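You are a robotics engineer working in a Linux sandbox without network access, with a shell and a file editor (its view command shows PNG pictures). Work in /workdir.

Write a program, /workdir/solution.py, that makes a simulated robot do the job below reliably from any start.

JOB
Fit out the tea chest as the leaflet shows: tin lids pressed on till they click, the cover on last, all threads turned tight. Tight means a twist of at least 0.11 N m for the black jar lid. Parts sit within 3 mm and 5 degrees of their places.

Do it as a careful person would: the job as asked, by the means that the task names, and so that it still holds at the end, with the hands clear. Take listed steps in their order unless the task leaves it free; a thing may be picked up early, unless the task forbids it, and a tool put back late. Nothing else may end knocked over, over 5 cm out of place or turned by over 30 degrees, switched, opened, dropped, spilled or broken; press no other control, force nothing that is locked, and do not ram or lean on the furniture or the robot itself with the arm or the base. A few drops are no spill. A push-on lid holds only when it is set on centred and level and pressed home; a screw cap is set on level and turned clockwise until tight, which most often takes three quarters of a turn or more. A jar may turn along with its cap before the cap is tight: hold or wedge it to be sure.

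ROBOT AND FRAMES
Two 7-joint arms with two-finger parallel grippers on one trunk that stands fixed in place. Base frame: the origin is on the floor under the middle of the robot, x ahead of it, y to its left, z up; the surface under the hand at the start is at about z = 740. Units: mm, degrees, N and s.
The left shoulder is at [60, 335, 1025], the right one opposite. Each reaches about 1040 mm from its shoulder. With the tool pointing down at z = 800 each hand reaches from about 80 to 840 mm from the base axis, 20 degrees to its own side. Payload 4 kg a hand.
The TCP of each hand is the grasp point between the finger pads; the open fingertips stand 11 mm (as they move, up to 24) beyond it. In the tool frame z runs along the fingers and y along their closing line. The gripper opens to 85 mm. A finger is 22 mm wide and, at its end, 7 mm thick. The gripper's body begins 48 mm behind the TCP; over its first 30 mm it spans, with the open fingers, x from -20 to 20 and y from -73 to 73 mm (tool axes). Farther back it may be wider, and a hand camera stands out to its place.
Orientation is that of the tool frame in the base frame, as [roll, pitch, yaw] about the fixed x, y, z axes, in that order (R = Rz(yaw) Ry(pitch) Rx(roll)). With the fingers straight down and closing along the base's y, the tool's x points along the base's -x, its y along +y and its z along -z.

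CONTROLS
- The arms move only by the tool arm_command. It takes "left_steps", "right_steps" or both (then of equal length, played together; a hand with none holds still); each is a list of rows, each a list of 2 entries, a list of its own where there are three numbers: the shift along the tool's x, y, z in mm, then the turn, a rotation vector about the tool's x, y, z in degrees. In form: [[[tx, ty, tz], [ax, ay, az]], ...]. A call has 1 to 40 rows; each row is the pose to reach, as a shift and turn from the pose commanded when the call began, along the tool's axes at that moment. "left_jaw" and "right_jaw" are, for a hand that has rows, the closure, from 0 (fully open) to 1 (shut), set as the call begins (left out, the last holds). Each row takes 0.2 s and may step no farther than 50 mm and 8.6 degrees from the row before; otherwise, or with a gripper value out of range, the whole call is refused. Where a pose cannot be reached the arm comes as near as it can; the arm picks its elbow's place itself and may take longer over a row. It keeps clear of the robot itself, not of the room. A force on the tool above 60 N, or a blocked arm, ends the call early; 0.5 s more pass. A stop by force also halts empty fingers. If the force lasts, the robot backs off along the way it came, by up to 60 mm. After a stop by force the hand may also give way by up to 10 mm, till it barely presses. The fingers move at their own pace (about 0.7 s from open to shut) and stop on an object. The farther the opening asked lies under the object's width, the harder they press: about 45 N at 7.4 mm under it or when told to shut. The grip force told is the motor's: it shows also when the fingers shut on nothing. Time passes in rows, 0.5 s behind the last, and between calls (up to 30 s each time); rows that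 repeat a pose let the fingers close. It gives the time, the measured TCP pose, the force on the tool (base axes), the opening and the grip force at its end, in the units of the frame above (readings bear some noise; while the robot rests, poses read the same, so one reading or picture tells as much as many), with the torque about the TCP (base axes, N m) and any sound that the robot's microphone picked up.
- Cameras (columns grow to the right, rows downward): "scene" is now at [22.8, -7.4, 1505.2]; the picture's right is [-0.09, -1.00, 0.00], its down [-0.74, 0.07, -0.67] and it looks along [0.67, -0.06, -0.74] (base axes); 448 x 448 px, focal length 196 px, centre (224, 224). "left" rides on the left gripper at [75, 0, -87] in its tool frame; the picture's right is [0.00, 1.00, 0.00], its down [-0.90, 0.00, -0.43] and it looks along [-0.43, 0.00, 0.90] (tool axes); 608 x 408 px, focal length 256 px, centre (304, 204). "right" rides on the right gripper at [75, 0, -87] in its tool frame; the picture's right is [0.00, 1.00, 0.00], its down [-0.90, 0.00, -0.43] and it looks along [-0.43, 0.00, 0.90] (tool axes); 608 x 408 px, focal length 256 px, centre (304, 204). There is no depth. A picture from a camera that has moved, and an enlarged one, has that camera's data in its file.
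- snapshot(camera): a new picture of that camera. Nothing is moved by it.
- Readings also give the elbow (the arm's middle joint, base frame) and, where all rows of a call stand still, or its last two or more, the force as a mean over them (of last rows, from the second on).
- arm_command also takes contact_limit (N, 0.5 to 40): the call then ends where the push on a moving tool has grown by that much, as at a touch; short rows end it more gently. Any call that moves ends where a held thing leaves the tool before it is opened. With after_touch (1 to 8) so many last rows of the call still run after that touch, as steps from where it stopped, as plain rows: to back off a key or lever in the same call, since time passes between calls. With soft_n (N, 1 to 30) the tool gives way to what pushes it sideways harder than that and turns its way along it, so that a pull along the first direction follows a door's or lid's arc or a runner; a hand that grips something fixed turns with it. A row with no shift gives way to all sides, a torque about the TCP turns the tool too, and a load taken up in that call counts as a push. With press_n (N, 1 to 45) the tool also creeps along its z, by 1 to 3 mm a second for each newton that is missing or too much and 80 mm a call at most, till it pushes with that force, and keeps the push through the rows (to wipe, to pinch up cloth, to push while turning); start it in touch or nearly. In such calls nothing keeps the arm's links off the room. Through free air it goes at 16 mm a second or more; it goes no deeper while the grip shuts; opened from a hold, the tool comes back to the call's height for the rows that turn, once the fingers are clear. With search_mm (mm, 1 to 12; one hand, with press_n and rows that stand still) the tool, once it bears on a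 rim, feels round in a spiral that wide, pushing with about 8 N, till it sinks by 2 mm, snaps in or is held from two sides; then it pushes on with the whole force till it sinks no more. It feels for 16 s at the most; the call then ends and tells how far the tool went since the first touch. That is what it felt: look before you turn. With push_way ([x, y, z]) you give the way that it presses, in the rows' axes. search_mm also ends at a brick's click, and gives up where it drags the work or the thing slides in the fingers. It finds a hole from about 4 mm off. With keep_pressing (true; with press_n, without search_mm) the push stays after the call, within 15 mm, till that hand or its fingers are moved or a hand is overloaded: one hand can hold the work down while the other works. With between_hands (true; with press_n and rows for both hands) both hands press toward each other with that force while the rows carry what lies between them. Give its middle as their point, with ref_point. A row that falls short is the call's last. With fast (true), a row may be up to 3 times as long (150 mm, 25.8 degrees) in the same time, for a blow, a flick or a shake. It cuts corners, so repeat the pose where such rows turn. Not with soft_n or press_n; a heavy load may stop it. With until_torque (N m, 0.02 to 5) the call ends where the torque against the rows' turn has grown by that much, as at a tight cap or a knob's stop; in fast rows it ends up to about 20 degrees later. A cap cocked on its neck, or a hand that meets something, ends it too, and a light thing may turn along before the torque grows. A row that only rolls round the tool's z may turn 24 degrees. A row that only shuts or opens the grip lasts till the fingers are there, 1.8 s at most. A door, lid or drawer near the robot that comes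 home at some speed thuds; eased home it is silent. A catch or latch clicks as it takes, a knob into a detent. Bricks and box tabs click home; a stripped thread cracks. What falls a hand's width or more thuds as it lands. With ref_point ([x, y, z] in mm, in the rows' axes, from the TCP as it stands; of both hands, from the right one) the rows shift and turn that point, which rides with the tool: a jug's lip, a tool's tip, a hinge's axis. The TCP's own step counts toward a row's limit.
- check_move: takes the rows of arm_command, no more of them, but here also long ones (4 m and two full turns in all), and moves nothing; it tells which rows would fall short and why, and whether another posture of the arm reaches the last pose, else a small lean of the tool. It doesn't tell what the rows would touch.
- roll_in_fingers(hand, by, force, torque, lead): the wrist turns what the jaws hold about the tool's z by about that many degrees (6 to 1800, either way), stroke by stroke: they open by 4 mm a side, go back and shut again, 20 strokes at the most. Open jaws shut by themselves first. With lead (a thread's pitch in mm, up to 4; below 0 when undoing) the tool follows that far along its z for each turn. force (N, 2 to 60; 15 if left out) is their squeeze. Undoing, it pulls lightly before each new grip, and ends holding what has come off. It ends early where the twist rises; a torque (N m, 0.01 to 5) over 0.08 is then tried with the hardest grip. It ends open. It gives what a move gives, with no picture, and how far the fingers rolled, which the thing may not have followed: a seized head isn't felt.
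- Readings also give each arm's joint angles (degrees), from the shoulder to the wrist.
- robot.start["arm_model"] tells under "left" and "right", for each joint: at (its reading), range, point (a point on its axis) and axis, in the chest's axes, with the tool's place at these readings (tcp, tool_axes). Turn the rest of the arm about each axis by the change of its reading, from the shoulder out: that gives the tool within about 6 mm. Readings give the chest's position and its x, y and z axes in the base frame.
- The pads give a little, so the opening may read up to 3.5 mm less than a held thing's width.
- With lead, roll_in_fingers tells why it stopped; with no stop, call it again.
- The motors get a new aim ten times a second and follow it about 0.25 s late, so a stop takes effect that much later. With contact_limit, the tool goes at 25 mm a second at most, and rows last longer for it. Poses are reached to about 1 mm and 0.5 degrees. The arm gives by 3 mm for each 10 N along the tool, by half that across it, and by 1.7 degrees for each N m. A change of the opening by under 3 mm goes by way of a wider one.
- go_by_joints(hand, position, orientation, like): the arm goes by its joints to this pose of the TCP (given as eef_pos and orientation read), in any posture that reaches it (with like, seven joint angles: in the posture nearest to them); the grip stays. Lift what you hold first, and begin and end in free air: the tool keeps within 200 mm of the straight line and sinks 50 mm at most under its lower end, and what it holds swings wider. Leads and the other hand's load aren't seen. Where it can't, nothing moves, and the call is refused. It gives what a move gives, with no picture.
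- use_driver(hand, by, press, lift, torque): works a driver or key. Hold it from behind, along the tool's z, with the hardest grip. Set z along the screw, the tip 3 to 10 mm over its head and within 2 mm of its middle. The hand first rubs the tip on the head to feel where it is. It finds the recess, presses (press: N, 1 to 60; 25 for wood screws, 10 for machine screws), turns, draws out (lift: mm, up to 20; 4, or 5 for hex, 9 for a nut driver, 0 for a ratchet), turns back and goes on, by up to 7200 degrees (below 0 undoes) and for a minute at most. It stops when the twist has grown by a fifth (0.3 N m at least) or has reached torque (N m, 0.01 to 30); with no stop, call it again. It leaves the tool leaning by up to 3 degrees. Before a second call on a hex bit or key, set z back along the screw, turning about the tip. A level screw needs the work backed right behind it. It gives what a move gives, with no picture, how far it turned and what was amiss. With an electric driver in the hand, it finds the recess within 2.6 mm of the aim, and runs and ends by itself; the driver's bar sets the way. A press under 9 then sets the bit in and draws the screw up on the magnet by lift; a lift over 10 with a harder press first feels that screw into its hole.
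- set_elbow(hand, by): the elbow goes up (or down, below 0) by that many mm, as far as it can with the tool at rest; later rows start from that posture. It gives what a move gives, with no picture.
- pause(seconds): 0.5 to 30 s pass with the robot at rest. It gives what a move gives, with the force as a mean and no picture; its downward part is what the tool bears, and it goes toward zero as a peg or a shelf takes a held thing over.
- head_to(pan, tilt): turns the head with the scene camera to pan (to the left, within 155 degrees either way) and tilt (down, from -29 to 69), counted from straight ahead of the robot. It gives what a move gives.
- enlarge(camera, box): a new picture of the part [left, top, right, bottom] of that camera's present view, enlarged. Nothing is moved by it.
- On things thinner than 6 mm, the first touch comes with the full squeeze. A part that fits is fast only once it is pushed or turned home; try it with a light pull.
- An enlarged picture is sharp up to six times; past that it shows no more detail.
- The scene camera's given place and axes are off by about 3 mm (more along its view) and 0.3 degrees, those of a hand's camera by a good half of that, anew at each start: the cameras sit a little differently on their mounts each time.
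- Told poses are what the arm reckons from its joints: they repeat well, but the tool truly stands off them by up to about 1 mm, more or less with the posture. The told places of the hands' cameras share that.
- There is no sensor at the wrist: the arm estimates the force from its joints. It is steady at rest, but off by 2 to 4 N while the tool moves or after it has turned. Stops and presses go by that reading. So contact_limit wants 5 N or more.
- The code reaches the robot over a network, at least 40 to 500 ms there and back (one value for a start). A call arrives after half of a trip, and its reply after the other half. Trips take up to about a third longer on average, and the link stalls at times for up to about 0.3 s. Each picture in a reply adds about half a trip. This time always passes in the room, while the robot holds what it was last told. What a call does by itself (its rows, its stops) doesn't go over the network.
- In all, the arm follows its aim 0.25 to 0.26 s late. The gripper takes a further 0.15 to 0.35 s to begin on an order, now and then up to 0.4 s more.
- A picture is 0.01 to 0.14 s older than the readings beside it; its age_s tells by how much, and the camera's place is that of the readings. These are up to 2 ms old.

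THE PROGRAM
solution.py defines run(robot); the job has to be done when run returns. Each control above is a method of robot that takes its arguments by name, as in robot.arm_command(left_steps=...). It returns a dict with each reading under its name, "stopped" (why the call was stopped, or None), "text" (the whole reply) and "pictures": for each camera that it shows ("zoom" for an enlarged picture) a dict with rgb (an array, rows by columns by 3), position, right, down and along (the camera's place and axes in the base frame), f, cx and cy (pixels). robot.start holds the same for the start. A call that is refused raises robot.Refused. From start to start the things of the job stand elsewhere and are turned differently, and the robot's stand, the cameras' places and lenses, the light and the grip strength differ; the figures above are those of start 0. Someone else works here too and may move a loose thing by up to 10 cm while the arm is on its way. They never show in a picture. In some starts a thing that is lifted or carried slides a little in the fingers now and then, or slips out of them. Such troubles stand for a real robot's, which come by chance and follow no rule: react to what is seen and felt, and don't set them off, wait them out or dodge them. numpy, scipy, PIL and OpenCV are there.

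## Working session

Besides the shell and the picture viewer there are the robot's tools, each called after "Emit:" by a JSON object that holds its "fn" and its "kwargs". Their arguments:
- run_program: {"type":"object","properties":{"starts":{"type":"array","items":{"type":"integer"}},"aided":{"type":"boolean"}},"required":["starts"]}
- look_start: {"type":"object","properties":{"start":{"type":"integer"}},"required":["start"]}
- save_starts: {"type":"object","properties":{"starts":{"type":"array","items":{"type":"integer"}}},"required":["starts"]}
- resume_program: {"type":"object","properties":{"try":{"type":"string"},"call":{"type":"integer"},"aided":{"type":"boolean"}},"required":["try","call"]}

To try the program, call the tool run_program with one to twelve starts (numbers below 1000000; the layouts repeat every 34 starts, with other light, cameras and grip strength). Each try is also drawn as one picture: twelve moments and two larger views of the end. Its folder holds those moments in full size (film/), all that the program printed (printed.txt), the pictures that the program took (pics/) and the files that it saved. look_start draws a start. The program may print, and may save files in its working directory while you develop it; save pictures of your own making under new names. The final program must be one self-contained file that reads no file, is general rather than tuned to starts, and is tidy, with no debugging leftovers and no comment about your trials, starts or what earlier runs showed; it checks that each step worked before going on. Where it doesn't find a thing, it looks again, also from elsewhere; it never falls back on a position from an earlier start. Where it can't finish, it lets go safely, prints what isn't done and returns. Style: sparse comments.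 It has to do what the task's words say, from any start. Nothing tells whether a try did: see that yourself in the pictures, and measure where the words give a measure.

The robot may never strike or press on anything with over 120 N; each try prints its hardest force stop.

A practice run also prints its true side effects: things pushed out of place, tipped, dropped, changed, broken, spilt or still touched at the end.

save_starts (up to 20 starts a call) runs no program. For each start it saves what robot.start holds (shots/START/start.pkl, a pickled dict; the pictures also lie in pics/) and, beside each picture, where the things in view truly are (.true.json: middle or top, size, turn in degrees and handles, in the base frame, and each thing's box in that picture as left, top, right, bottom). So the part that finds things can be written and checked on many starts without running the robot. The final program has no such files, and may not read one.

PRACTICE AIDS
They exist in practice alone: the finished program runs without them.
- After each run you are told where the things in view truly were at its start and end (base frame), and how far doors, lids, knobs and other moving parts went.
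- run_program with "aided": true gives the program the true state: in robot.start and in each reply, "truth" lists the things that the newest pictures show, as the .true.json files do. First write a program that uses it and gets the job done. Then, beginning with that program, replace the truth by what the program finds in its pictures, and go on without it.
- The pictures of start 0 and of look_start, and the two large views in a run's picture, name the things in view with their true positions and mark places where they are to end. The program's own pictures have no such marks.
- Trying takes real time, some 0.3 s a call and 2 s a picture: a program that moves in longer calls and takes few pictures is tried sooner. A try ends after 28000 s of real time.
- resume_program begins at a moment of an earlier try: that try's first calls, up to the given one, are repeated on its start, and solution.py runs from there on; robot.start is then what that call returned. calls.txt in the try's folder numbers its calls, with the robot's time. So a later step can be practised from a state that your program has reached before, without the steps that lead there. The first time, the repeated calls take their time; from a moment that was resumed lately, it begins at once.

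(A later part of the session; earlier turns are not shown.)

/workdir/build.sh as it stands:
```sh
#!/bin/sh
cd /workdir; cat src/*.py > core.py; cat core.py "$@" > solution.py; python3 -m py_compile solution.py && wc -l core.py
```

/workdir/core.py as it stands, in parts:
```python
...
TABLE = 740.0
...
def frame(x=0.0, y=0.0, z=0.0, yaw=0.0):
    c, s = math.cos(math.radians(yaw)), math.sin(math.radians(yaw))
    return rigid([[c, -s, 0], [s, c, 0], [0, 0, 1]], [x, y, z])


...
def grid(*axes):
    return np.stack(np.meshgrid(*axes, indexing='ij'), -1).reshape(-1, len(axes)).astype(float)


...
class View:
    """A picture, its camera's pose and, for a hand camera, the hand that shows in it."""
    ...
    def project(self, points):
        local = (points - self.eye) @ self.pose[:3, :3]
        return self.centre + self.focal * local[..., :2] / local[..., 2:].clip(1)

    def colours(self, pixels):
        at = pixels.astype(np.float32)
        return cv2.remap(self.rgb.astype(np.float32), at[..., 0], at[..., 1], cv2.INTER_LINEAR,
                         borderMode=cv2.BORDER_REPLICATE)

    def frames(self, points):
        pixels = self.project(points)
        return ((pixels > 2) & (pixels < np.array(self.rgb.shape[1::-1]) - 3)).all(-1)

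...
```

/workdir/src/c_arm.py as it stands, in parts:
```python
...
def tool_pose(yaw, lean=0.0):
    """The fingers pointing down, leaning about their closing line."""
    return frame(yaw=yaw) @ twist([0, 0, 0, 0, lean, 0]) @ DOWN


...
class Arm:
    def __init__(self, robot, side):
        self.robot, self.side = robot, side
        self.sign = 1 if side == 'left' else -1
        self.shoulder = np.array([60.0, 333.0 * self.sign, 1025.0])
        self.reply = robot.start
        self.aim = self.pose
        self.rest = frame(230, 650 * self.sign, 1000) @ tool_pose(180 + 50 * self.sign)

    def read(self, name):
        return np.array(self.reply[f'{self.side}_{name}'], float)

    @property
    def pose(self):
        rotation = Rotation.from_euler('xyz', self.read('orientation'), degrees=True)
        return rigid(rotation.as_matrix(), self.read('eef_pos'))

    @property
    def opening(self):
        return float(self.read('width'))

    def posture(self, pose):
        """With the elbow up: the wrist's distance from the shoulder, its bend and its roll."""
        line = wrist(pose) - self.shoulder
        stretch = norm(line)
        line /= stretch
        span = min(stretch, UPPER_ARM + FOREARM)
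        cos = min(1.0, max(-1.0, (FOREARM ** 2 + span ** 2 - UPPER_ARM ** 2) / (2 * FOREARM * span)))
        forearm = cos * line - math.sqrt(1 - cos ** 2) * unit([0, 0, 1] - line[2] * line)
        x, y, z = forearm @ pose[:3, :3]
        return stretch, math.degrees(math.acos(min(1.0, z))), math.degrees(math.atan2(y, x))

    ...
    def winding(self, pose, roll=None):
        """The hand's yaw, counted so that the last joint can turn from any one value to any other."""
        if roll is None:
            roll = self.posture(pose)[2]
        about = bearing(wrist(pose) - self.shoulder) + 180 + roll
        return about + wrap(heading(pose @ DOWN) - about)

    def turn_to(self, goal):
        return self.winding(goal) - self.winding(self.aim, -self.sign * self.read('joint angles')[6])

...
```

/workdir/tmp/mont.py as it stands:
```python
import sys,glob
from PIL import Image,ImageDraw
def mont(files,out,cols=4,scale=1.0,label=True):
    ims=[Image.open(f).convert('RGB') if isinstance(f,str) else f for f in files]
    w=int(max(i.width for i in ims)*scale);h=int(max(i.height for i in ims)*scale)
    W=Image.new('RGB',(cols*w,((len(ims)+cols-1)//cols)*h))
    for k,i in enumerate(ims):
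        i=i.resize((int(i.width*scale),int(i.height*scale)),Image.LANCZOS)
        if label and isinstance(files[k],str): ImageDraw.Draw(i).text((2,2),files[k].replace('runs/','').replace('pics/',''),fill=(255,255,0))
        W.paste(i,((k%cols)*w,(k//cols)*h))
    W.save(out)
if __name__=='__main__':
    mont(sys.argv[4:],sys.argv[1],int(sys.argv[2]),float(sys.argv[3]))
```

```bash
cd /workdir && cat src/e_survey.py src/f_plan.py src/g_job.py dev.py aid.py
```

```text
# ---------------------------------------------------------------- the survey

def leaflet_body(foot):
    return foot @ twist([0, 0, 0, 0, 30, 0]), (Block(30, 212, 0, 300, x=28),)


def survey_views(robot):
    whole = View(take(robot, 'scene'))
    views = []
    for xs in ((280, 640), (600, 1080)):
        for ys in ((-790, -380), (-440, -20), (-80, 340), (280, 700)):
            box = box_round(whole, grid(xs, ys, (TABLE, TABLE + 70)), 6)
            views.append(View(take(robot, 'scene', box)))
    return views


# ---------------------------------------------------------------- planning

CRUISE = TABLE + 125        # of an empty hand's TCP
CARRY = TABLE + 88          # of a carried thing's underside
LEANS = (0, 5, 10, 15, 20, 25, 30, 35, 40, 46, 52)
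ROOM, RELEASE = 14, 6       # how much wider than a part the fingers go to take it and to leave it


@dataclass
class Plan:
    cost: float
    arm: Arm
    grasp: np.ndarray       # the tool in the part's frame
    turn: float = 0.0       # of the part from the pose asked for, where that makes no difference


def grasp_pose(shape, side, lean, offset):
    low, high = shape.grip
    angle = math.radians(abs(lean))
    beyond = ((high - low) / 2 - 9 * math.sin(angle)) / math.cos(angle)
    return frame(offset, 0, (low + high) / 2) @ tool_pose(side, lean) @ frame(z=beyond - fingertip(shape.width))


def over(tool):
    return raised(tool, max(0, CRUISE - tool[2, 3]))


class Planner:
    """Chooses grasps that an arm can reach and that keep the hand clear of what stands round."""

    def __init__(self, shape, bodies):
        self.shape, self.bodies = shape, bodies
        self.skins = {room: np.concatenate([block.skin() for block in gripper(shape.width + room)])
                      for room in (ROOM, RELEASE)}

    def cost(self, arm, pose, grasp, room, bodies):
        tool = pose @ grasp
        cost = max(arm.strain(tool), arm.strain(over(raised(tool, CARRY - pose[2, 3]))))
        if cost == math.inf:
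            return cost
        skin = apply(tool, self.skins[room])
        near = [body for body in bodies if apart(body[0], pose) < 170 + 2 * max(b.b for b in body[1])]
        gap = distance(near, skin).min()
        if gap < 0.8 or skin[:, 2].min() < TABLE + 1:
            return math.inf
        return cost + 40 / gap

    def grasps(self, arms, start):
        """The ways to take the thing, as plans, the most upright first."""
        for size in LEANS:
            for lean in {-size, size}:
                for side in self.shape.sides:
                    for offset in self.shape.offsets:
                        grasp = grasp_pose(self.shape, side, lean, offset)
                        for arm in arms:
                            yield size, lean, Plan(size + self.cost(arm, start, grasp, ROOM, self.bodies), arm, grasp)

    def best(self, arms, start, goal, turns, neighbours):
        best = Plan(math.inf, None, None)
        for floor, _, plan in self.grasps(arms, start):
            if floor >= best.cost:
                break
            arm, grasp = plan.arm, plan.grasp
            if plan.cost < best.cost:
                plan.cost += abs(arm.turn_to(start @ grasp)) / 60 + min(4, apart(arm.aim, start) / 100)
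            for turn in turns:
                if plan.cost < best.cost:
                    end = goal @ frame(yaw=turn)
                    cost = plan.cost + abs(arm.winding(end @ grasp) - arm.winding(start @ grasp)) / 60
                    if cost < best.cost:
                        cost += self.cost(arm, end, grasp, RELEASE, neighbours)
                    if cost < best.cost:
                        best = Plan(cost, arm, grasp, turn)
        return best


# ---------------------------------------------------------------- the job

def note(*words):
    pass


class Job:
    def __init__(self, robot):
        self.robot = robot
        self.arms = [Arm(robot, side) for side in ('left', 'right')]
        self.cameras = {arm: HandCamera(arm) for arm in self.arms}
        self.chest, self.parts = kit()
        self.leaflet = None
        self.arm = None         # the arm at work; the other rests
        self.load = None        # the thing in its fingers
        self.held = None        # that thing's pose in the tool frame

    def bodies(self, *left_out):
        things = [t for t in (self.chest, *self.parts) if t.pose is not None and t not in (self.load, *left_out)]
        return [t.body for t in things] + ([self.leaflet] if self.leaflet else [])

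    def travel(self, arm, goal, opening=None):
        if self.arm not in (None, arm):
            self.park()
        self.arm = arm
        start = over(arm.aim)
        skin = np.concatenate([block.skin() for block in gripper(FULL_OPENING)])
        if self.load:
            start = arm.aim
            skin = np.concatenate([skin] + [apply(self.held, b.skin()) for b in self.load.shape.blocks])
        turn, routes = arm.turn_to(goal), []
        for out, back in ((0, 0), (100, 0), (0, 100), (100, 100), (200, 0), (0, 200), (200, 200)):
            legs = [(start, 0), (frame(-out) @ start, 0), (frame(-back) @ goal, turn), (goal, 0)]
            poses = sweep(legs[1][0], *legs[2], np.linspace(0, 1, 25)[1:-1])
            gap = distance([self.leaflet] if self.leaflet else [], np.array([apply(p, skin) for p in poses])).min()
            stretch, bend, roll = np.array([arm.posture(p) for p in poses]).T
            awkward = max(0, 280 - stretch.min(), 10 - bend.min(), bend.max() - 114, abs(roll).max() - 178)
            routes.append((max(0, 20 - gap) * 3 + awkward + (out + back) / 100, legs))
        if not arm.glide(min(routes, key=lambda route: route[0])[1], opening=opening, dwell=1):
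            raise Trouble(f'the {arm.side} arm did not get through')

    def park(self):
        if self.arm:
            self.travel(self.arm, self.arm.rest)
        self.arm = None

    def look(self, shape=None, pose=None, margin=10):
        if shape is None:
            return self.cameras[self.arm].look()
        skin = apply(pose, np.concatenate([block.skin() for block in shape.blocks]))
        return self.cameras[self.arm].look((skin[:, None] + circle(margin, 0, 4)).reshape(-1, 3))

    def sight(self, thing, reach, turn, view=None, rise=0.0):
        view = view or self.look(thing.shape, thing.pose, reach + 3)
        found = match_standing(view, thing.shape, thing.pose, reach, turn, self.bodies(thing), rise)
        if found:
            shift = found.pose @ inv(thing.pose)
            for other in [thing] + [t for t in self.parts if t.placed and thing in (self.chest, t.base)]:
                other.pose = shift @ other.pose
        return found

    def hover(self, thing):
        options = []
        for arm in self.arms:
            for yaw in range(0, 360, 30):
                for lean in LEANS:
                    pose = frame(*thing.pose[:2, 3], CRUISE + 25) @ tool_pose(yaw, lean)
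                    options.append((arm.strain(pose) + lean + abs(arm.turn_to(pose)) / 60, arm, pose))
        self.travel(*min(options, key=lambda o: o[0])[1:], FULL_OPENING)

    def plan(self, thing):
        shape = thing.shape
        turns = [0] if thing.labelled else range(0, 360, int(shape.period or 15))
        around = [t.body for t in self.parts if t.placed and t is not thing.base and t.shape.width > 10]
        return Planner(shape, self.bodies(thing)).best(
            self.arms, thing.pose, thing.base.pose @ thing.seat, turns, around + [self.leaflet])

    def pick(self, thing, plan):
        arm, shape = plan.arm, thing.shape
        self.travel(arm, over(thing.pose @ plan.grasp), shape.width + ROOM)
        if not self.sight(thing, 12, 6):
            raise Trouble('it is not where it was seen')
        grasp = thing.pose @ plan.grasp
        above = max(grasp[2, 3] + 25, TABLE + 95)
        arm.move(raised(grasp, above - grasp[2, 3]))
        if arm.lower(above - grasp[2, 3], 9, 5):
            raise Trouble('the fingers met something')
        if not self.sight(thing, 5, 3, rise=0.5):
            raise Trouble('it is not between the fingers')
        arm.settle(thing.pose @ plan.grasp, 0.5)
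        arm.jaws(shape.width - 10)
        self.check_grip(thing)
        view = self.look(shape, thing.pose)
        self.sight(thing, 3, 2, view, 0.5)
        self.load, self.held = thing, inv(view.tool) @ thing.pose
        arm.move(raised(arm.aim, CARRY - thing.pose[2, 3]), step=15)
        self.check_load()

    def check_grip(self, thing):
        if not -5 < self.arm.opening - thing.shape.width < 3 or self.arm.read('finger_force') < 8:
            raise Trouble('it is not in the fingers')

    def check_load(self):
        thing = self.load
        self.check_grip(thing)
        view = self.look(thing.shape, self.arm.pose @ self.held)
        pose = view.tool @ self.held
        pivot = frame(*apply(view.tool, [0, 0, 16]), heading(view.tool @ DOWN))
        found = align(view, lambda eye: edge_model(thing.shape, eye), pose, pivot,
                      np.array([3, 0, 3, 0, 3, 0]), np.array([2, .3, 2, .2, 3, 1 if thing.shape.period else 0]))
        return view

    def aim_at_seat(self, thing, turn):
        self.check_load()
        view = self.look()
        if not self.sight(self.chest, 8, 3, view, 0.7):
            raise Trouble('the chest is not where it was')
        if thing.base is not self.chest:
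            self.sight(thing.base, 4, 4)
        return thing.base.pose @ thing.seat @ frame(yaw=turn) @ inv(self.held)

    def install(self, thing):
        plan = self.plan(thing)
        note('PLAN', thing.name, round(plan.cost, 1), plan.arm.side, round(slant(plan.grasp)))
        arm = plan.arm
        self.pick(thing, plan)
        seat = thing.base.pose @ thing.seat @ frame(yaw=plan.turn)
        self.travel(arm, raised(seat @ inv(self.held), CARRY - seat[2, 3]))
        home = self.aim_at_seat(thing, plan.turn)
        arm.settle(raised(home, thing.entry + 4))
        home = self.aim_at_seat(thing, plan.turn)
        arm.settle(raised(home, thing.entry + 3))
        arm.lower(thing.entry + 8, 9, 3)
        note('LOWERED', np.round(untwist(inv(home) @ arm.pose), 1))
        if thing.base.shape is TIN:
            arm.play([arm.aim] * 8, press_n=25)
            note('PRESSED', np.round(untwist(inv(home) @ arm.pose), 1))
        if thing.shape is CAP:
            arm.reply = self.robot.roll_in_fingers(hand=arm.side, by=900, torque=0.16, lead=3)
            arm.aim = arm.pose
            note('SCREWED', np.round(untwist(inv(home) @ arm.pose), 1))
        thing.pose = thing.base.pose @ thing.seat
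        arm.jaws(thing.shape.width + RELEASE)
        self.load, thing.placed = None, True
        arm.move(raised(arm.aim, 30), step=12)
        arm.move(raised(arm.aim, 35), opening=FULL_OPENING, dwell=2)
        self.sight(self.chest, 8, 3, rise=0.7)
        self.sight(thing, 4, 6)
        note('RESULT', thing.name, np.round(untwist(inv(thing.base.pose @ thing.seat) @ thing.pose), 1))

    def run(self):
        for self.arm in self.arms:
            self.park()
        self.survey()
        self.hover(self.chest)
        self.sight(self.chest, 12, 5)
        for thing in self.parts:
            self.install(thing)
        self.park()


def run(robot):
    Job(robot).run()


# ================= development wrapper (not part of the final program)
import pickle as _pk, time as _time, traceback as _tb
_LOG = open('log.txt', 'w'); _FITS = []; _PICS = []; _CALLS = []; _ST = dict(n=0, truth={}, pic=-1, job=None)
def note(*w): print(*w, file=_LOG, flush=True)
def _r(v, n=1): return np.round(np.array(v, float), n).tolist()
class _Robot:
    def __init__(s, r): s.r = r; s.start = r.start; s.Refused = r.Refused; s.tr(r.start)
    def tr(s, rep):
        for t in rep.get('truth') or []:
            n = t['name']
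            if n == 'short divider':
                old = [k for k in _ST['truth'] if k.startswith(n)]
                d = {k: norm(np.subtract(_ST['truth'][k]['centre'], t['centre'])) for k in old}
                n = min(d, key=d.get) if d and (len(d) == 2 or min(d.values()) < 10) else n + str(len(old))
            _ST['truth'][n] = t
    def __getattr__(s, name):
        def call(**kw):
            _ST['n'] += 1
            try: rep = getattr(s.r, name)(**kw)
            except s.r.Refused as e:
                note('REFUSED', name, str(e)[:200]); _CALLS.append((name, kw, str(e))); raise
            s.tr(rep)
            pics = {}
            for k, p in rep.get('pictures', {}).items():
                _ST['pic'] += 1; p['idx'] = _ST['pic']; pics[k] = {a: b for a, b in p.items() if a != 'rgb'}
                _PICS.append(dict(pics[k], cam=kw.get('camera'), call=_ST['n'], truth=rep.get('truth')))
            _CALLS.append((name, kw, dict(rep, pictures=pics)))
            h = kw.get('hand') or ('left' if 'left_steps' in kw else 'right' if 'right_steps' in kw else None)
            if h and 'clock' in rep:
                extra = [l[:230] for l in rep['text'].split('\n') if not l.startswith(('clock', 'left_', 'right_', 'chest ', 'head pan')) and 'joints allow' not in l]
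                extra = ['TOUCH' if 'changed by as much' in l else l for l in extra]
                o = {k.replace(h + '_', ''): (round(v, 2) if isinstance(v, float) else v) for k, v in kw.items() if 'steps' not in k and k != 'hand'}
                note(f"  #{_ST['n']} t{rep['clock']} {h[0]}", '' if name == 'arm_command' else name, len(kw.get(h + '_steps', [])), o or '', rep[h + '_eef_pos'], 'F', rep[h + '_force'], 'w', rep[h + '_width'], rep[h + '_finger_force'], 'q', [int(a) for a in rep[h + '_joint angles']][2:], *extra)
            return rep
        return call
_vi = View.__init__
def _view_init(self, picture, *a, **k):
    _vi(self, picture, *a, **k); self.idx = picture.get('idx', -1)
View.__init__ = _view_init
_em = edge_model
def edge_model(shape, eye):
    _ST['shape'] = shape; return _em(shape, eye)
_al = align
def align(view, model, pose, pivot, search, doubt, bodies=(), **k):
    _ST['shape'] = None; t = _time.process_time()
    m = _al(view, model, pose, pivot, search, doubt, bodies, **k)
    j = _ST['job']; name = 'fingers'
    if _ST['shape'] is not None: name = next(t.name for t in (j.chest, *j.parts) if t.shape is _ST['shape'])
    d = untwist(inv(pivot) @ m.pose @ inv(pose) @ pivot)
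    note(f'    fit{len(_FITS)} p{view.idx} {name}{" HELD" if doubt[4] else ""} d', _r(d, 2), 'at', _r(m.pose[:3, 3]), round(heading(m.pose), 1), f'share {m.share:.2f} n {m.count}', '' if m else 'BAD', f'{_time.process_time()-t:.1f}s')
    bl = lambda B: [(p, [vars(b) for b in bs]) for p, bs in B]
    _FITS.append(dict(idx=view.idx, name=name, cam=view.pose, tool=view.tool, hand=bl(view.hand), pose=pose, pivot=pivot, search=search, doubt=doubt, bodies=bl(bodies), out=m.pose, share=m.share, count=m.count))
    return m
_ji = Job.__init__
def _job_init(self, robot):
    _ST['job'] = self; _ji(self, robot)
Job.__init__ = _job_init
_ti = Trouble.__init__
def _tr_init(self, *a): note('TROUBLE', *a); _ti(self, *a)
Trouble.__init__ = _tr_init
_run = run
def run(robot):
    try: _run(_Robot(robot))
    except Exception: note(_tb.format_exc()); print(_tb.format_exc()[-400:])
    finally: _pk.dump(dict(fits=_FITS, pics=_PICS, calls=_CALLS, start=robot.start), open('dev.pkl', 'wb'))
def _survey(self):
    survey_views(self.robot)
    T = _ST['truth']
    alias = {'left short divider': 'short divider0', 'right short divider': 'short divider1', 'strainer': 'strainer basket', 'cover': 'chest cover'}
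    for t in (self.chest, *self.parts):
        n = alias.get(t.name, t.name)
        if n not in T: n = n.replace(' tin', ' tea tin').replace(' lid', ' tin lid')
        t.pose = frame(*T[n]['centre'][:2], T[n]['foot_top_z'][0], T[n]['yaw'])
    self.leaflet = leaflet_body(frame(866, -170, TABLE))
Job.survey = _survey
```

```bash
cd /workdir && ls runs/006_start4 runs/006_start4/pics | head -50; cat runs/006_start4/log.txt | head -30; python3 - <<'E'
import json
t=json.load(open('shots/4/pics/000_scene.true.json')) if False else None
import glob
print(glob.glob('shots/4/**',recursive=True))
E
```

```text
runs/006_start4:
calls.txt
dev.pkl
film
film.png
log.txt
pics
printed.txt
solution.py

runs/006_start4/pics:
000_left.json
000_left.png
000_right.json
000_right.png
000_scene.json
000_scene.png
005_scene.json
005_scene.png
006_zoom.json
006_zoom.png
007_zoom.json
007_zoom.png
008_zoom.json
008_zoom.png
009_zoom.json
009_zoom.png
010_zoom.json
010_zoom.png
011_zoom.json
011_zoom.png
012_zoom.json
012_zoom.png
013_zoom.json
013_zoom.png
    fit0 p-1 fingers d [-1.55, 0.94, 0.3, -0.0, 0.0, 0.0] at [-1.0, -1.6, -0.1] 0.0 share 0.97 n 72  0.0s
    fit1 p-1 fingers d [-0.3, -0.89, 3.73, 0.0, -0.0, -0.0] at [-0.8, -0.3, 3.8] -0.0 share 0.99 n 72  0.0s
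  #1 t7.8 l  35  [229.9, 650.0, 1000.7] F [2.1, -2.2, 2.7] w 85.2 0.0 q [19, 104, -4, 66, 17]
  #2 t15.9 r  35  [240.4, -636.2, 999.4] F [11.0, 36.6, -5.1] w 85.2 0.0 q [1, 108, 5, 60, 10]
Traceback (most recent call last):
  File "solution.py", line 944, in run
    try: _run(_Robot(robot))
         ~~~~^^^^^^^^^^^^^^^
  File "solution.py", line 879, in run
    Job(robot).run()
    ~~~~~~~~~~~~~~^^
  File "solution.py", line 870, in run
    self.survey()
    ~~~~~~~~~~~^^
  File "solution.py", line 954, in _survey
    t.pose = frame(*T[n]['centre'][:2], T[n]['foot_top_z'][0], T[n]['yaw'])
                    ~^^^
KeyError: 'black jar tin lid'

['shots/4/', 'shots/4/start.pkl', 'shots/4/pics', 'shots/4/pics/000_scene.png', 'shots/4/pics/000_left.json', 'shots/4/pics/000_left.png', 'shots/4/pics/000_scene.json', 'shots/4/pics/000_scene.true.json', 'shots/4/pics/000_right.true.json', 'shots/4/pics/000_right.png', 'shots/4/pics/000_left.true.json', 'shots/4/pics/000_right.json']
```

View /workdir/start0/pics/000_scene.png

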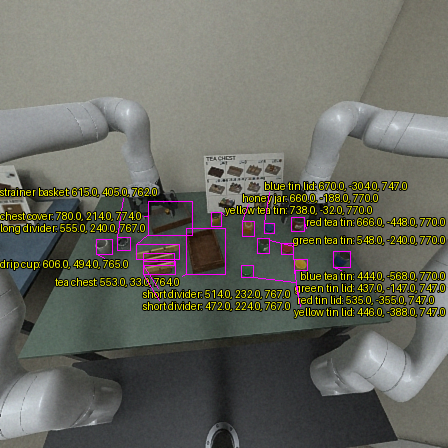

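```bash
cd /workdir && python3 tmp/mont.py tmp/m.png 3 1 runs/006_start4/pics/005_scene.png runs/006_start4/pics/0{06,07,08,09,10,11,12,13}_zoom.png; cat shots/4/pics/000_scene.true.json | head -c 1500; sed -n 1,60p runs/003_start4/solution.py | tail -40
```

```text
{"time_s": 0.0, "things": [{"name": "tea chest", "centre": [572.0, 83.0, 764.0], "size": [202.0, 140.0, 48.0], "yaw": -88.0, "tilt": 0, "foot_top_z": [740.0, 788.0], "box": [186, 207, 226, 234]}, {"name": "long divider", "centre": [577.0, 291.0, 767.0], "size": [184.0, 8.0, 38.0], "yaw": -111.0, "tilt": 0, "foot_top_z": [748.0, 786.0], "box": [151, 212, 184, 227]}, {"name": "short divider", "centre": [538.0, 306.0, 767.0], "size": [122.0, 8.0, 38.0], "yaw": -111.0, "tilt": 0, "foot_top_z": [748.0, 786.0], "box": [151, 220, 174, 231]}, {"name": "short divider", "centre": [499.0, 321.0, 767.0], "size": [122.0, 8.0, 38.0], "yaw": -111.0, "tilt": 0, "foot_top_z": [748.0, 786.0], "box": [147, 226, 170, 238]}, {"name": "green tea tin", "centre": [514.0, -273.0, 770.0], "size": [50.0, 50.0, 61.0], "yaw": 50.0, "tilt": 0, "foot_top_z": [740.0, 801.0], "box": [270, 220, 282, 234]}, {"name": "red tea tin", "centre": [710.0, -83.0, 770.0], "size": [50.0, 50.0, 61.0], "yaw": 165.0, "tilt": 0, "foot_top_z": [740.0, 801.0], "box": [232, 193, 241, 206]}, {"name": "blue tea tin", "centre": [785.0, -250.0, 770.0], "size": [50.0, 50.0, 61.0], "yaw": -112.0, "tilt": 0, "foot_top_z": [740.0, 801.0]}, {"name": "yellow tea tin", "centre": [588.0, -149.0, 770.0], "size": [50.0, 50.0, 61.0], "yaw": 116.0, "tilt": 0, "foot_top_z": [740.0, 801.0], "box": [245, 210, 255, 223]}, {"name": "honey jar", "centre": [464.0, -179.0, 770.0], "size": [50.0, 50.0, 61.0], "yaw": 143.0, "tilt": 0, "foot_top_z": [74import numpy as np, math
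from scipy.spatial.transform import Rotation as Rot
DOWN=np.diag([-1.,1,-1])
def Rz(a): return Rot.from_euler('z',a,degrees=True).as_matrix()
def Ry(a): return Rot.from_euler('y',a,degrees=True).as_matrix()
def Rx(a): return Rot.from_euler('x',a,degrees=True).as_matrix()
class B:
    def __init__(s,robot):
        s.r=robot; s.last=robot.start
    def pose(s,h):
        return np.array(s.last[h+'_eef_pos'],float),Rot.from_euler('xyz',s.last[h+'_orientation'],degrees=True).as_matrix()
    def rows(s,h,p,R,step=45,astep=8):
        p0,R0=s.pose(h)
        d=R0.T@(np.array(p,float)-p0); rv=Rot.from_matrix(R0.T@R).as_rotvec(degrees=True)
        n=max(1,math.ceil(np.linalg.norm(d)/step),math.ceil(np.linalg.norm(rv)/astep))
        return [[(d*k/n).tolist(),(rv*k/n).tolist()] for k in range(1,n+1)]
    def go(s,h,p,R,jaw=None,step=45,hold=0,**kw):
        rows=s.rows(h,p,R,step); rows+=[rows[-1]]*hold
        a={h+'_steps':rows}
        if jaw is not None: a[h+'_jaw']=jaw
        s.last=s.r.arm_command(**a,**kw)
        return s.last
def proj(c,P):
    d=np.array(P,float)-np.array(c['position'])
    z=d@np.array(c['along'])
    return np.stack([c['cx']+c['f']*(d@np.array(c['right']))/z,c['cy']+c['f']*(d@np.array(c['down']))/z],-1)
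import time
def run(robot):
    b=B(robot)
    t=time.time()
    r=b.go('right',[400,-600,1050],DOWN)
    print(r['text'],r['pictures'].keys(),time.time()-t)
    r=robot.snapshot(camera='scene')
    print(r['text'],time.time()-t)
    c=r['pictures']['scene']
    u,v=proj(c,[880,-160,850])
    r=robot.enlarge(camera='scene',box=[int(u-60),int(v-60),int(u+60),int(v+60)])
    print(r['text'],time.time()-t)
```

View /workdir/tmp/m.png

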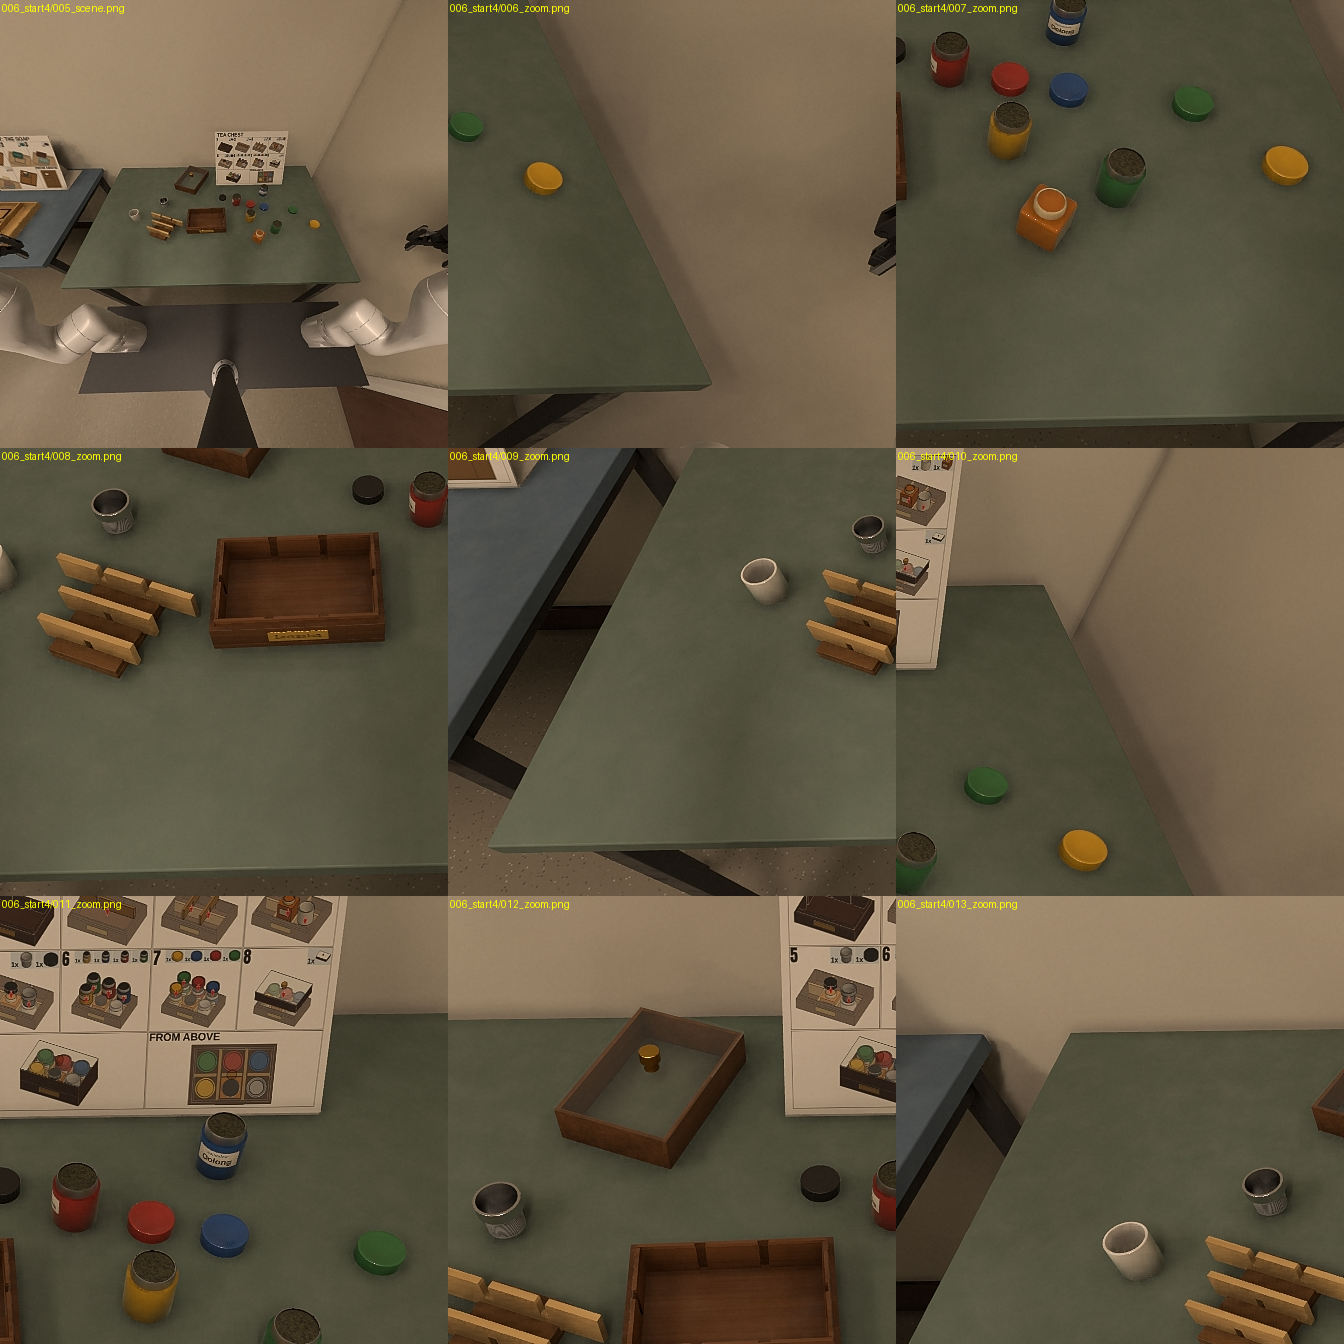

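```bash
cd /workdir && python3 tmp/mont.py tmp/m.png 5 0.8 $(for i in $(seq 0 19); do echo shots/$i/pics/000_scene.png; done)
```

```text
(no output)
```

View /workdir/tmp/m.png

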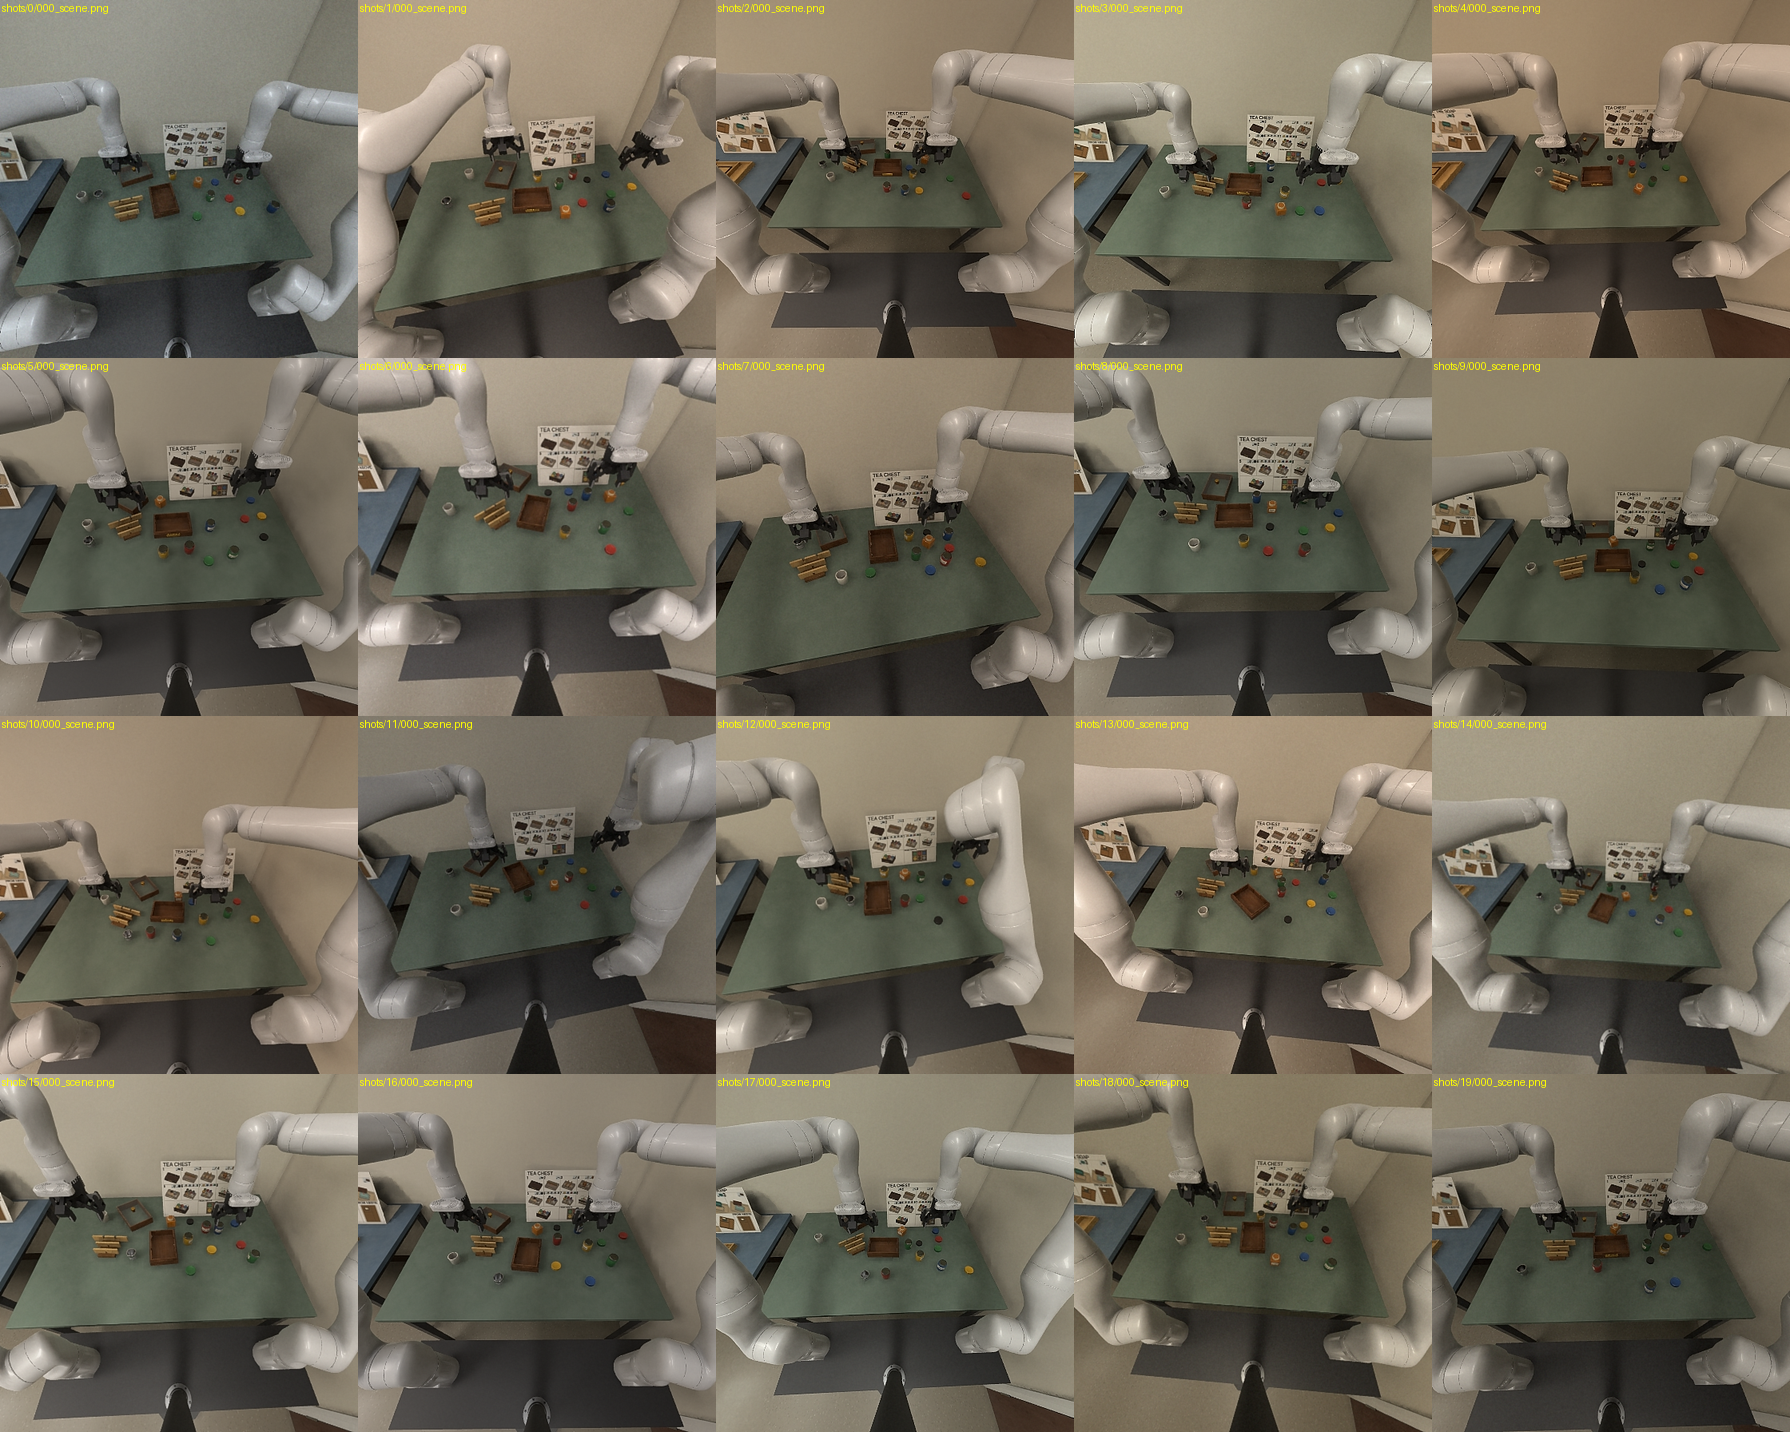

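```bash
cd /workdir && cat > tmp/tab.py <<'E'
import sys,pickle; sys.path.insert(0,'/workdir')
from core import *
for s in range(20):
    st=pickle.load(open(f'shots/{s}/start.pkl','rb')); v=View(st['pictures']['scene'])
    xs=np.arange(0,1400,4); ys=np.arange(-900,900,4)
    P=grid(xs,ys,[TABLE]).reshape(len(xs),len(ys),3)
    c=v.colours(v.project(P))+8
    l=np.log(c); ch=np.stack([l[...,0]-l[...,1],l[...,2]-l[...,1]],-1)
    ref=np.median(ch[(xs>330)&(xs<480)][:,(abs(ys)<300)].reshape(-1,2),0)
    m=(norm(ndimage.gaussian_filter(ch,(1,1,0))-ref,axis=2)<0.09)
    m=ndimage.binary_opening(m,iterations=2)
    lab,n=ndimage.label(m); m=lab==np.argmax(np.bincount(lab[lab>0]))
    r=cv2.minAreaRect(np.float32(P[m][:,:2])); b=cv2.boxPoints(r)
    right=b[np.argsort(b[:,1])[:2]]; right=right[np.argsort(right[:,0])]
    print(s,np.round(ref,2),np.round(r[0]),np.round(r[1]),round(r[2],1),np.round(right).tolist(),'tcp',st['right_eef_pos'],round(st['right_orientation'][2]),'elbow',st['right_elbow'][1],st['left_elbow'][1], st['head pan, tilt'], np.round(v.eye))
E
python3 tmp/tab.py
```

```text
0 [-0.14 -0.1 ] [593.   9.] [1307.  829.] 89.7 [[175.0, -643.0], [1004.0, -647.0]] tcp [454.5, -296.7, 1032.5] -180 elbow -520.0 353.0 [-5.3, 47.6] [  23.   -7. 1505.]
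1 [-0.03 -0.18] [ 609. -101.] [1303.  843.] 89.5 [[182.0, -749.0], [1025.0, -757.0]] tcp [432.1, -454.3, 1071.6] 180 elbow -299.3 203.0 [-9.9, 46.5] [  23.  -14. 1507.]
2 [-0.03 -0.2 ] [698.  56.] [1312.  836.] 90.0 [[280.0, -600.0], [1116.0, -600.0]] tcp [437.1, -143.0, 1090.3] 180 elbow -329.0 358.0 [-0.2, 51.3] [  20.   -0. 1500.]
3 [-0.08 -0.19] [691.  57.] [1305.  823.] 89.5 [[274.0, -592.0], [1097.0, -599.0]] tcp [413.1, -202.5, 1093.8] 180 elbow -413.8 360.0 [1.0, 46.3] [2.400e+01 1.000e+00 1.507e+03]
4 [ 0.01 -0.24] [642.  49.] [ 821. 1299.] 0.4 [[236.0, -604.0], [1057.0, -598.0]] tcp [424.2, -176.9, 1080.4] 180 elbow -359.9 340.3 [-1.0, 54.4] [ 1.700e+01 -1.000e+00  1.496e+03]
5 [-0.07 -0.16] [602.   0.] [1304.  828.] 90.0 [[188.0, -652.0], [1016.0, -652.0]] tcp [471.1, -271.4, 1091.4] 180 elbow -457.2 339.2 [-3.4, 55.4] [  16.   -4. 1495.]
6 [-0.06 -0.15] [588. -45.] [1309.  824.] 89.5 [[170.0, -696.0], [994.0, -703.0]] tcp [478.6, -258.7, 1053.7] 180 elbow -466.8 345.1 [-2.2, 59.7] [  11.   -3. 1490.]
7 [-0.05 -0.18] [600. 124.] [1544.  824.] 90.0 [[188.0, -648.0], [1012.0, -648.0]] tcp [483.7, -246.9, 1051.9] -180 elbow -432.9 365.9 [-9.7, 47.3] [  22.  -13. 1506.]
8 [-0.08 -0.17] [642.  62.] [1300.  828.] 90.0 [[228.0, -588.0], [1056.0, -588.0]] tcp [496.1, -222.7, 992.8] 180 elbow -416.1 352.8 [-0.8, 56.2] [ 1.500e+01 -1.000e+00  1.494e+03]
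9 [-0.06 -0.21] [637.  -1.] [1299.  815.] 89.7 [[225.0, -648.0], [1041.0, -653.0]] tcp [488.5, -239.3, 1072.0] 180 elbow -438.0 355.1 [1.9, 42.4] [  27.    3. 1513.]
10 [-0.02 -0.19] [594.  54.] [1311.  824.] 89.7 [[179.0, -600.0], [1003.0, -604.0]] tcp [439.2, -136.6, 1052.2] -180 elbow -337.0 427.8 [-3.3, 45.2] [  25.   -5. 1509.]
11 [-0.09 -0.13] [610.   9.] [1320.  841.] 89.8 [[187.0, -650.0], [1028.0, -653.0]] tcp [487.5, -393.7, 1056.1] 180 elbow -253.9 304.0 [-9.3, 56.1] [  14.  -11. 1494.]
12 [-0.07 -0.18] [586.   6.] [1303.  819.] 89.5 [[171.0, -642.0], [990.0, -649.0]] tcp [538.9, -396.1, 1014.2] 180 elbow -204.0 332.9 [-8.5, 53.6] [  17.  -11. 1497.]
13 [-0.02 -0.2 ] [604.  50.] [1316.  840.] 90.0 [[184.0, -608.0], [1024.0, -608.0]] tcp [491.0, -234.0, 1048.2] 180 elbow -436.0 319.1 [4.5, 54.0] [  17.    6. 1497.]
14 [-0.08 -0.17] [642. 112.] [ 828. 1320.] 0.0 [[228.0, -548.0], [1056.0, -548.0]] tcp [501.1, -211.1, 1046.9] 180 elbow -397.1 343.2 [3.6, 48.1] [  23.    5. 1504.]
15 [-0.08 -0.16] [592.  54.] [1305.  828.] 89.7 [[174.0, -596.0], [1002.0, -601.0]] tcp [498.1, -217.3, 1002.6] -180 elbow -417.1 446.0 [-2.3, 55.4] [  16.   -3. 1495.]
16 [-0.08 -0.14] [640.  56.] [1296.  824.] 90.0 [[228.0, -592.0], [1052.0, -592.0]] tcp [502.8, -208.0, 1029.6] 180 elbow -395.9 347.0 [-0.3, 52.4] [  19.   -0. 1499.]
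17 [-0.1  -0.15] [593.  59.] [1309.  830.] 89.7 [[175.0, -594.0], [1005.0, -598.0]] tcp [501.6, -209.1, 1043.7] 180 elbow -402.1 310.0 [-2.2, 54.0] [  17.   -3. 1497.]
18 [-0.06 -0.22] [604.  58.] [ 856. 1324.] 0.0 [[176.0, -604.0], [1032.0, -604.0]] tcp [516.2, -169.9, 1018.0] 180 elbow -358.0 386.9 [4.2, 57.6] [  13.    5. 1492.]
19 [-0.08 -0.18] [637.   1.] [1305.  827.] 89.5 [[218.0, -648.0], [1045.0, -655.0]] tcp [416.2, -195.6, 1096.7] 180 elbow -412.1 354.9 [-1.3, 51.8] [  19.   -2. 1500.]
```

```bash
cd /workdir && cat tmp/u.py; python3 - <<'E'
import json,numpy as np
c=json.load(open('runs/006_start4/pics/010_zoom.json')); print(c)
E
```

```text
import sys,pickle,numpy as np,cv2,glob
sys.path.insert(0,'/workdir'); sys.path.insert(0,'/workdir/tmp')
from lib0 import *
from mont import mont
from PIL import Image
def rect(c,o,ax,ay,xr,yr,s=4,grid=10):
    X,Y=np.meshgrid(np.arange(xr[0],xr[1],1/s),np.arange(yr[1],yr[0],-1/s))
    P=np.array(o,float)+X[...,None]*ax+Y[...,None]*ay
    uv=(proj(c,P)-0.5).astype(np.float32)
    im=cv2.remap(c['rgb'],uv[...,0],uv[...,1],cv2.INTER_CUBIC)
    im=(255*(im/255.)**0.7).astype(np.uint8)
    if grid:
        for x in range(int(np.ceil(xr[0]/grid))*grid,int(xr[1]),grid):
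            u=int((x-xr[0])*s); cv2.line(im,(u,0),(u,8),(255,255,0)); cv2.putText(im,str(x),(u-8,20),0,0.35,(255,255,0))
        for y in range(int(np.ceil(yr[0]/grid))*grid,int(yr[1]),grid):
            v=int((yr[1]-y)*s); cv2.line(im,(0,v),(8,v),(255,255,0)); cv2.putText(im,str(y),(10,v+4),0,0.35,(255,255,0))
    return Image.fromarray(im)
{'position': [17.4, 0.3, 1496.2], 'right': [-0.0178, -0.9998, 0.0011], 'down': [-0.8128, 0.0138, -0.5823], 'along': [0.5822, -0.0113, -0.813], 'f': 784.0, 'cx': -221.7, 'cy': 400.5, 'age_s': 0.028}
```

```bash
cd /workdir && cat > tmp/wall.py <<'E'
import sys,pickle; sys.path.insert(0,'/workdir')
from core import *
from PIL import Image
# table frame: near edge x0, right edge y0
T={0:(180,-650),1:(180,-750),2:(280,-600),3:(280,-600),4:(230,-600),7:(180,-650),8:(230,-600),9:(230,-650),10:(180,-600),13:(180,-600),14:(230,-550),15:(180,-600),16:(230,-600),17:(180,-600),18:(180,-600),19:(230,-650)}
A=[];B=[]
for s,(x0,y0) in T.items():
    st=pickle.load(open(f'shots/{s}/start.pkl','rb')); v=View(st['pictures']['scene'])
    az=np.arange(-50,-25,0.1); el=np.arange(-22,-6,0.3)
    E,Z=np.meshgrid(np.radians(el),np.radians(az),indexing='ij')
    P=v.eye+1000*np.stack([np.cos(Z),np.sin(Z),np.tan(E)],-1)
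    g=np.log(v.colours(v.project(P)).mean(2)); ok=v.frames(P)
    d=ndimage.gaussian_filter1d(g,5,axis=1,order=2); d[~ok]=0
    p=np.median(d[ok.mean(1)>.8],0); a=az[p.argmax()]
    print(s,round(a,1),p.max()*1e4,'y at far edge+30/60/100 minus edge',[round(v.eye[1]+(x0+820+k-v.eye[0])*np.tan(np.radians(a))-y0) for k in (30,60,100)])
E
python3 tmp/wall.py
```

```text
0 -36.6 7.29263 y at far edge+30/60/100 minus edge [-105, -128, -157]
1 -40.4 21.21075 y at far edge+30/60/100 minus edge [-121, -146, -180]
2 -32.3 6.1842957 y at far edge+30/60/100 minus edge [-102, -121, -146]
3 -32.8 12.25524 y at far edge+30/60/100 minus edge [-111, -131, -156]
4 -29.1 11.04071 y at far edge+30/60/100 minus edge [7, -10, -32]
7 -36.4 12.46925 y at far edge+30/60/100 minus edge [-106, -128, -158]
8 -29.3 79.39877 y at far edge+30/60/100 minus edge [1, -15, -38]
9 -35.9 13.246266 y at far edge+30/60/100 minus edge [-109, -131, -160]
10 -31.6 1.027042 y at far edge+30/60/100 minus edge [-23, -41, -66]
13 -35.1 18.154324 y at far edge+30/60/100 minus edge [-106, -127, -156]
14 -31.7 12.514798 y at far edge+30/60/100 minus edge [-98, -117, -141]
15 -28.9 53.84639 y at far edge+30/60/100 minus edge [37, 21, -2]
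16 -27.4 18.66149 y at far edge+30/60/100 minus edge [49, 34, 13]
17 -34.5 5.534778 y at far edge+30/60/100 minus edge [-99, -120, -147]
18 -35.2 23.31832 y at far edge+30/60/100 minus edge [-112, -133, -162]
19 -35.5 12.331358 y at far edge+30/60/100 minus edge [-108, -130, -158]
```

```bash
cd /workdir && python3 - <<'E'
import re
p='src/c_arm.py'; s=open(p).read()
s=s.replace("""        self.rest = frame(230, 650 * self.sign, 1000) @ tool_pose(180 + 50 * self.sign)
""","")
s=s.replace("""    def posture(self, pose):""","""    @property
    def roll(self):
        return -self.sign * self.read('joint angles')[6]

    @property
    def rest(self):
        \"\"\"A pose out of the other arm's way and of the head's view.\"\"\"
        return frame(330, 480 * self.sign, 1090) @ tool_pose(180 + 28 * self.sign + np.clip(self.roll, -130, 130))

    def posture(self, pose):""")
s=s.replace("self.winding(self.aim, -self.sign * self.read('joint angles')[6])","self.winding(self.aim, self.roll)")
open(p,'w').write(s)
p='aid.py'; s=open(p).read()
s=s.replace("    T = _ST['truth']\n","    T = _ST['truth']\n    T.setdefault('black jar lid', dict(centre=[752,-4,747], foot_top_z=[740,754], yaw=0))\n")
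open(p,'w').write(s)
E
./build.sh dev.py aid.py
```

```text
887 core.py
```

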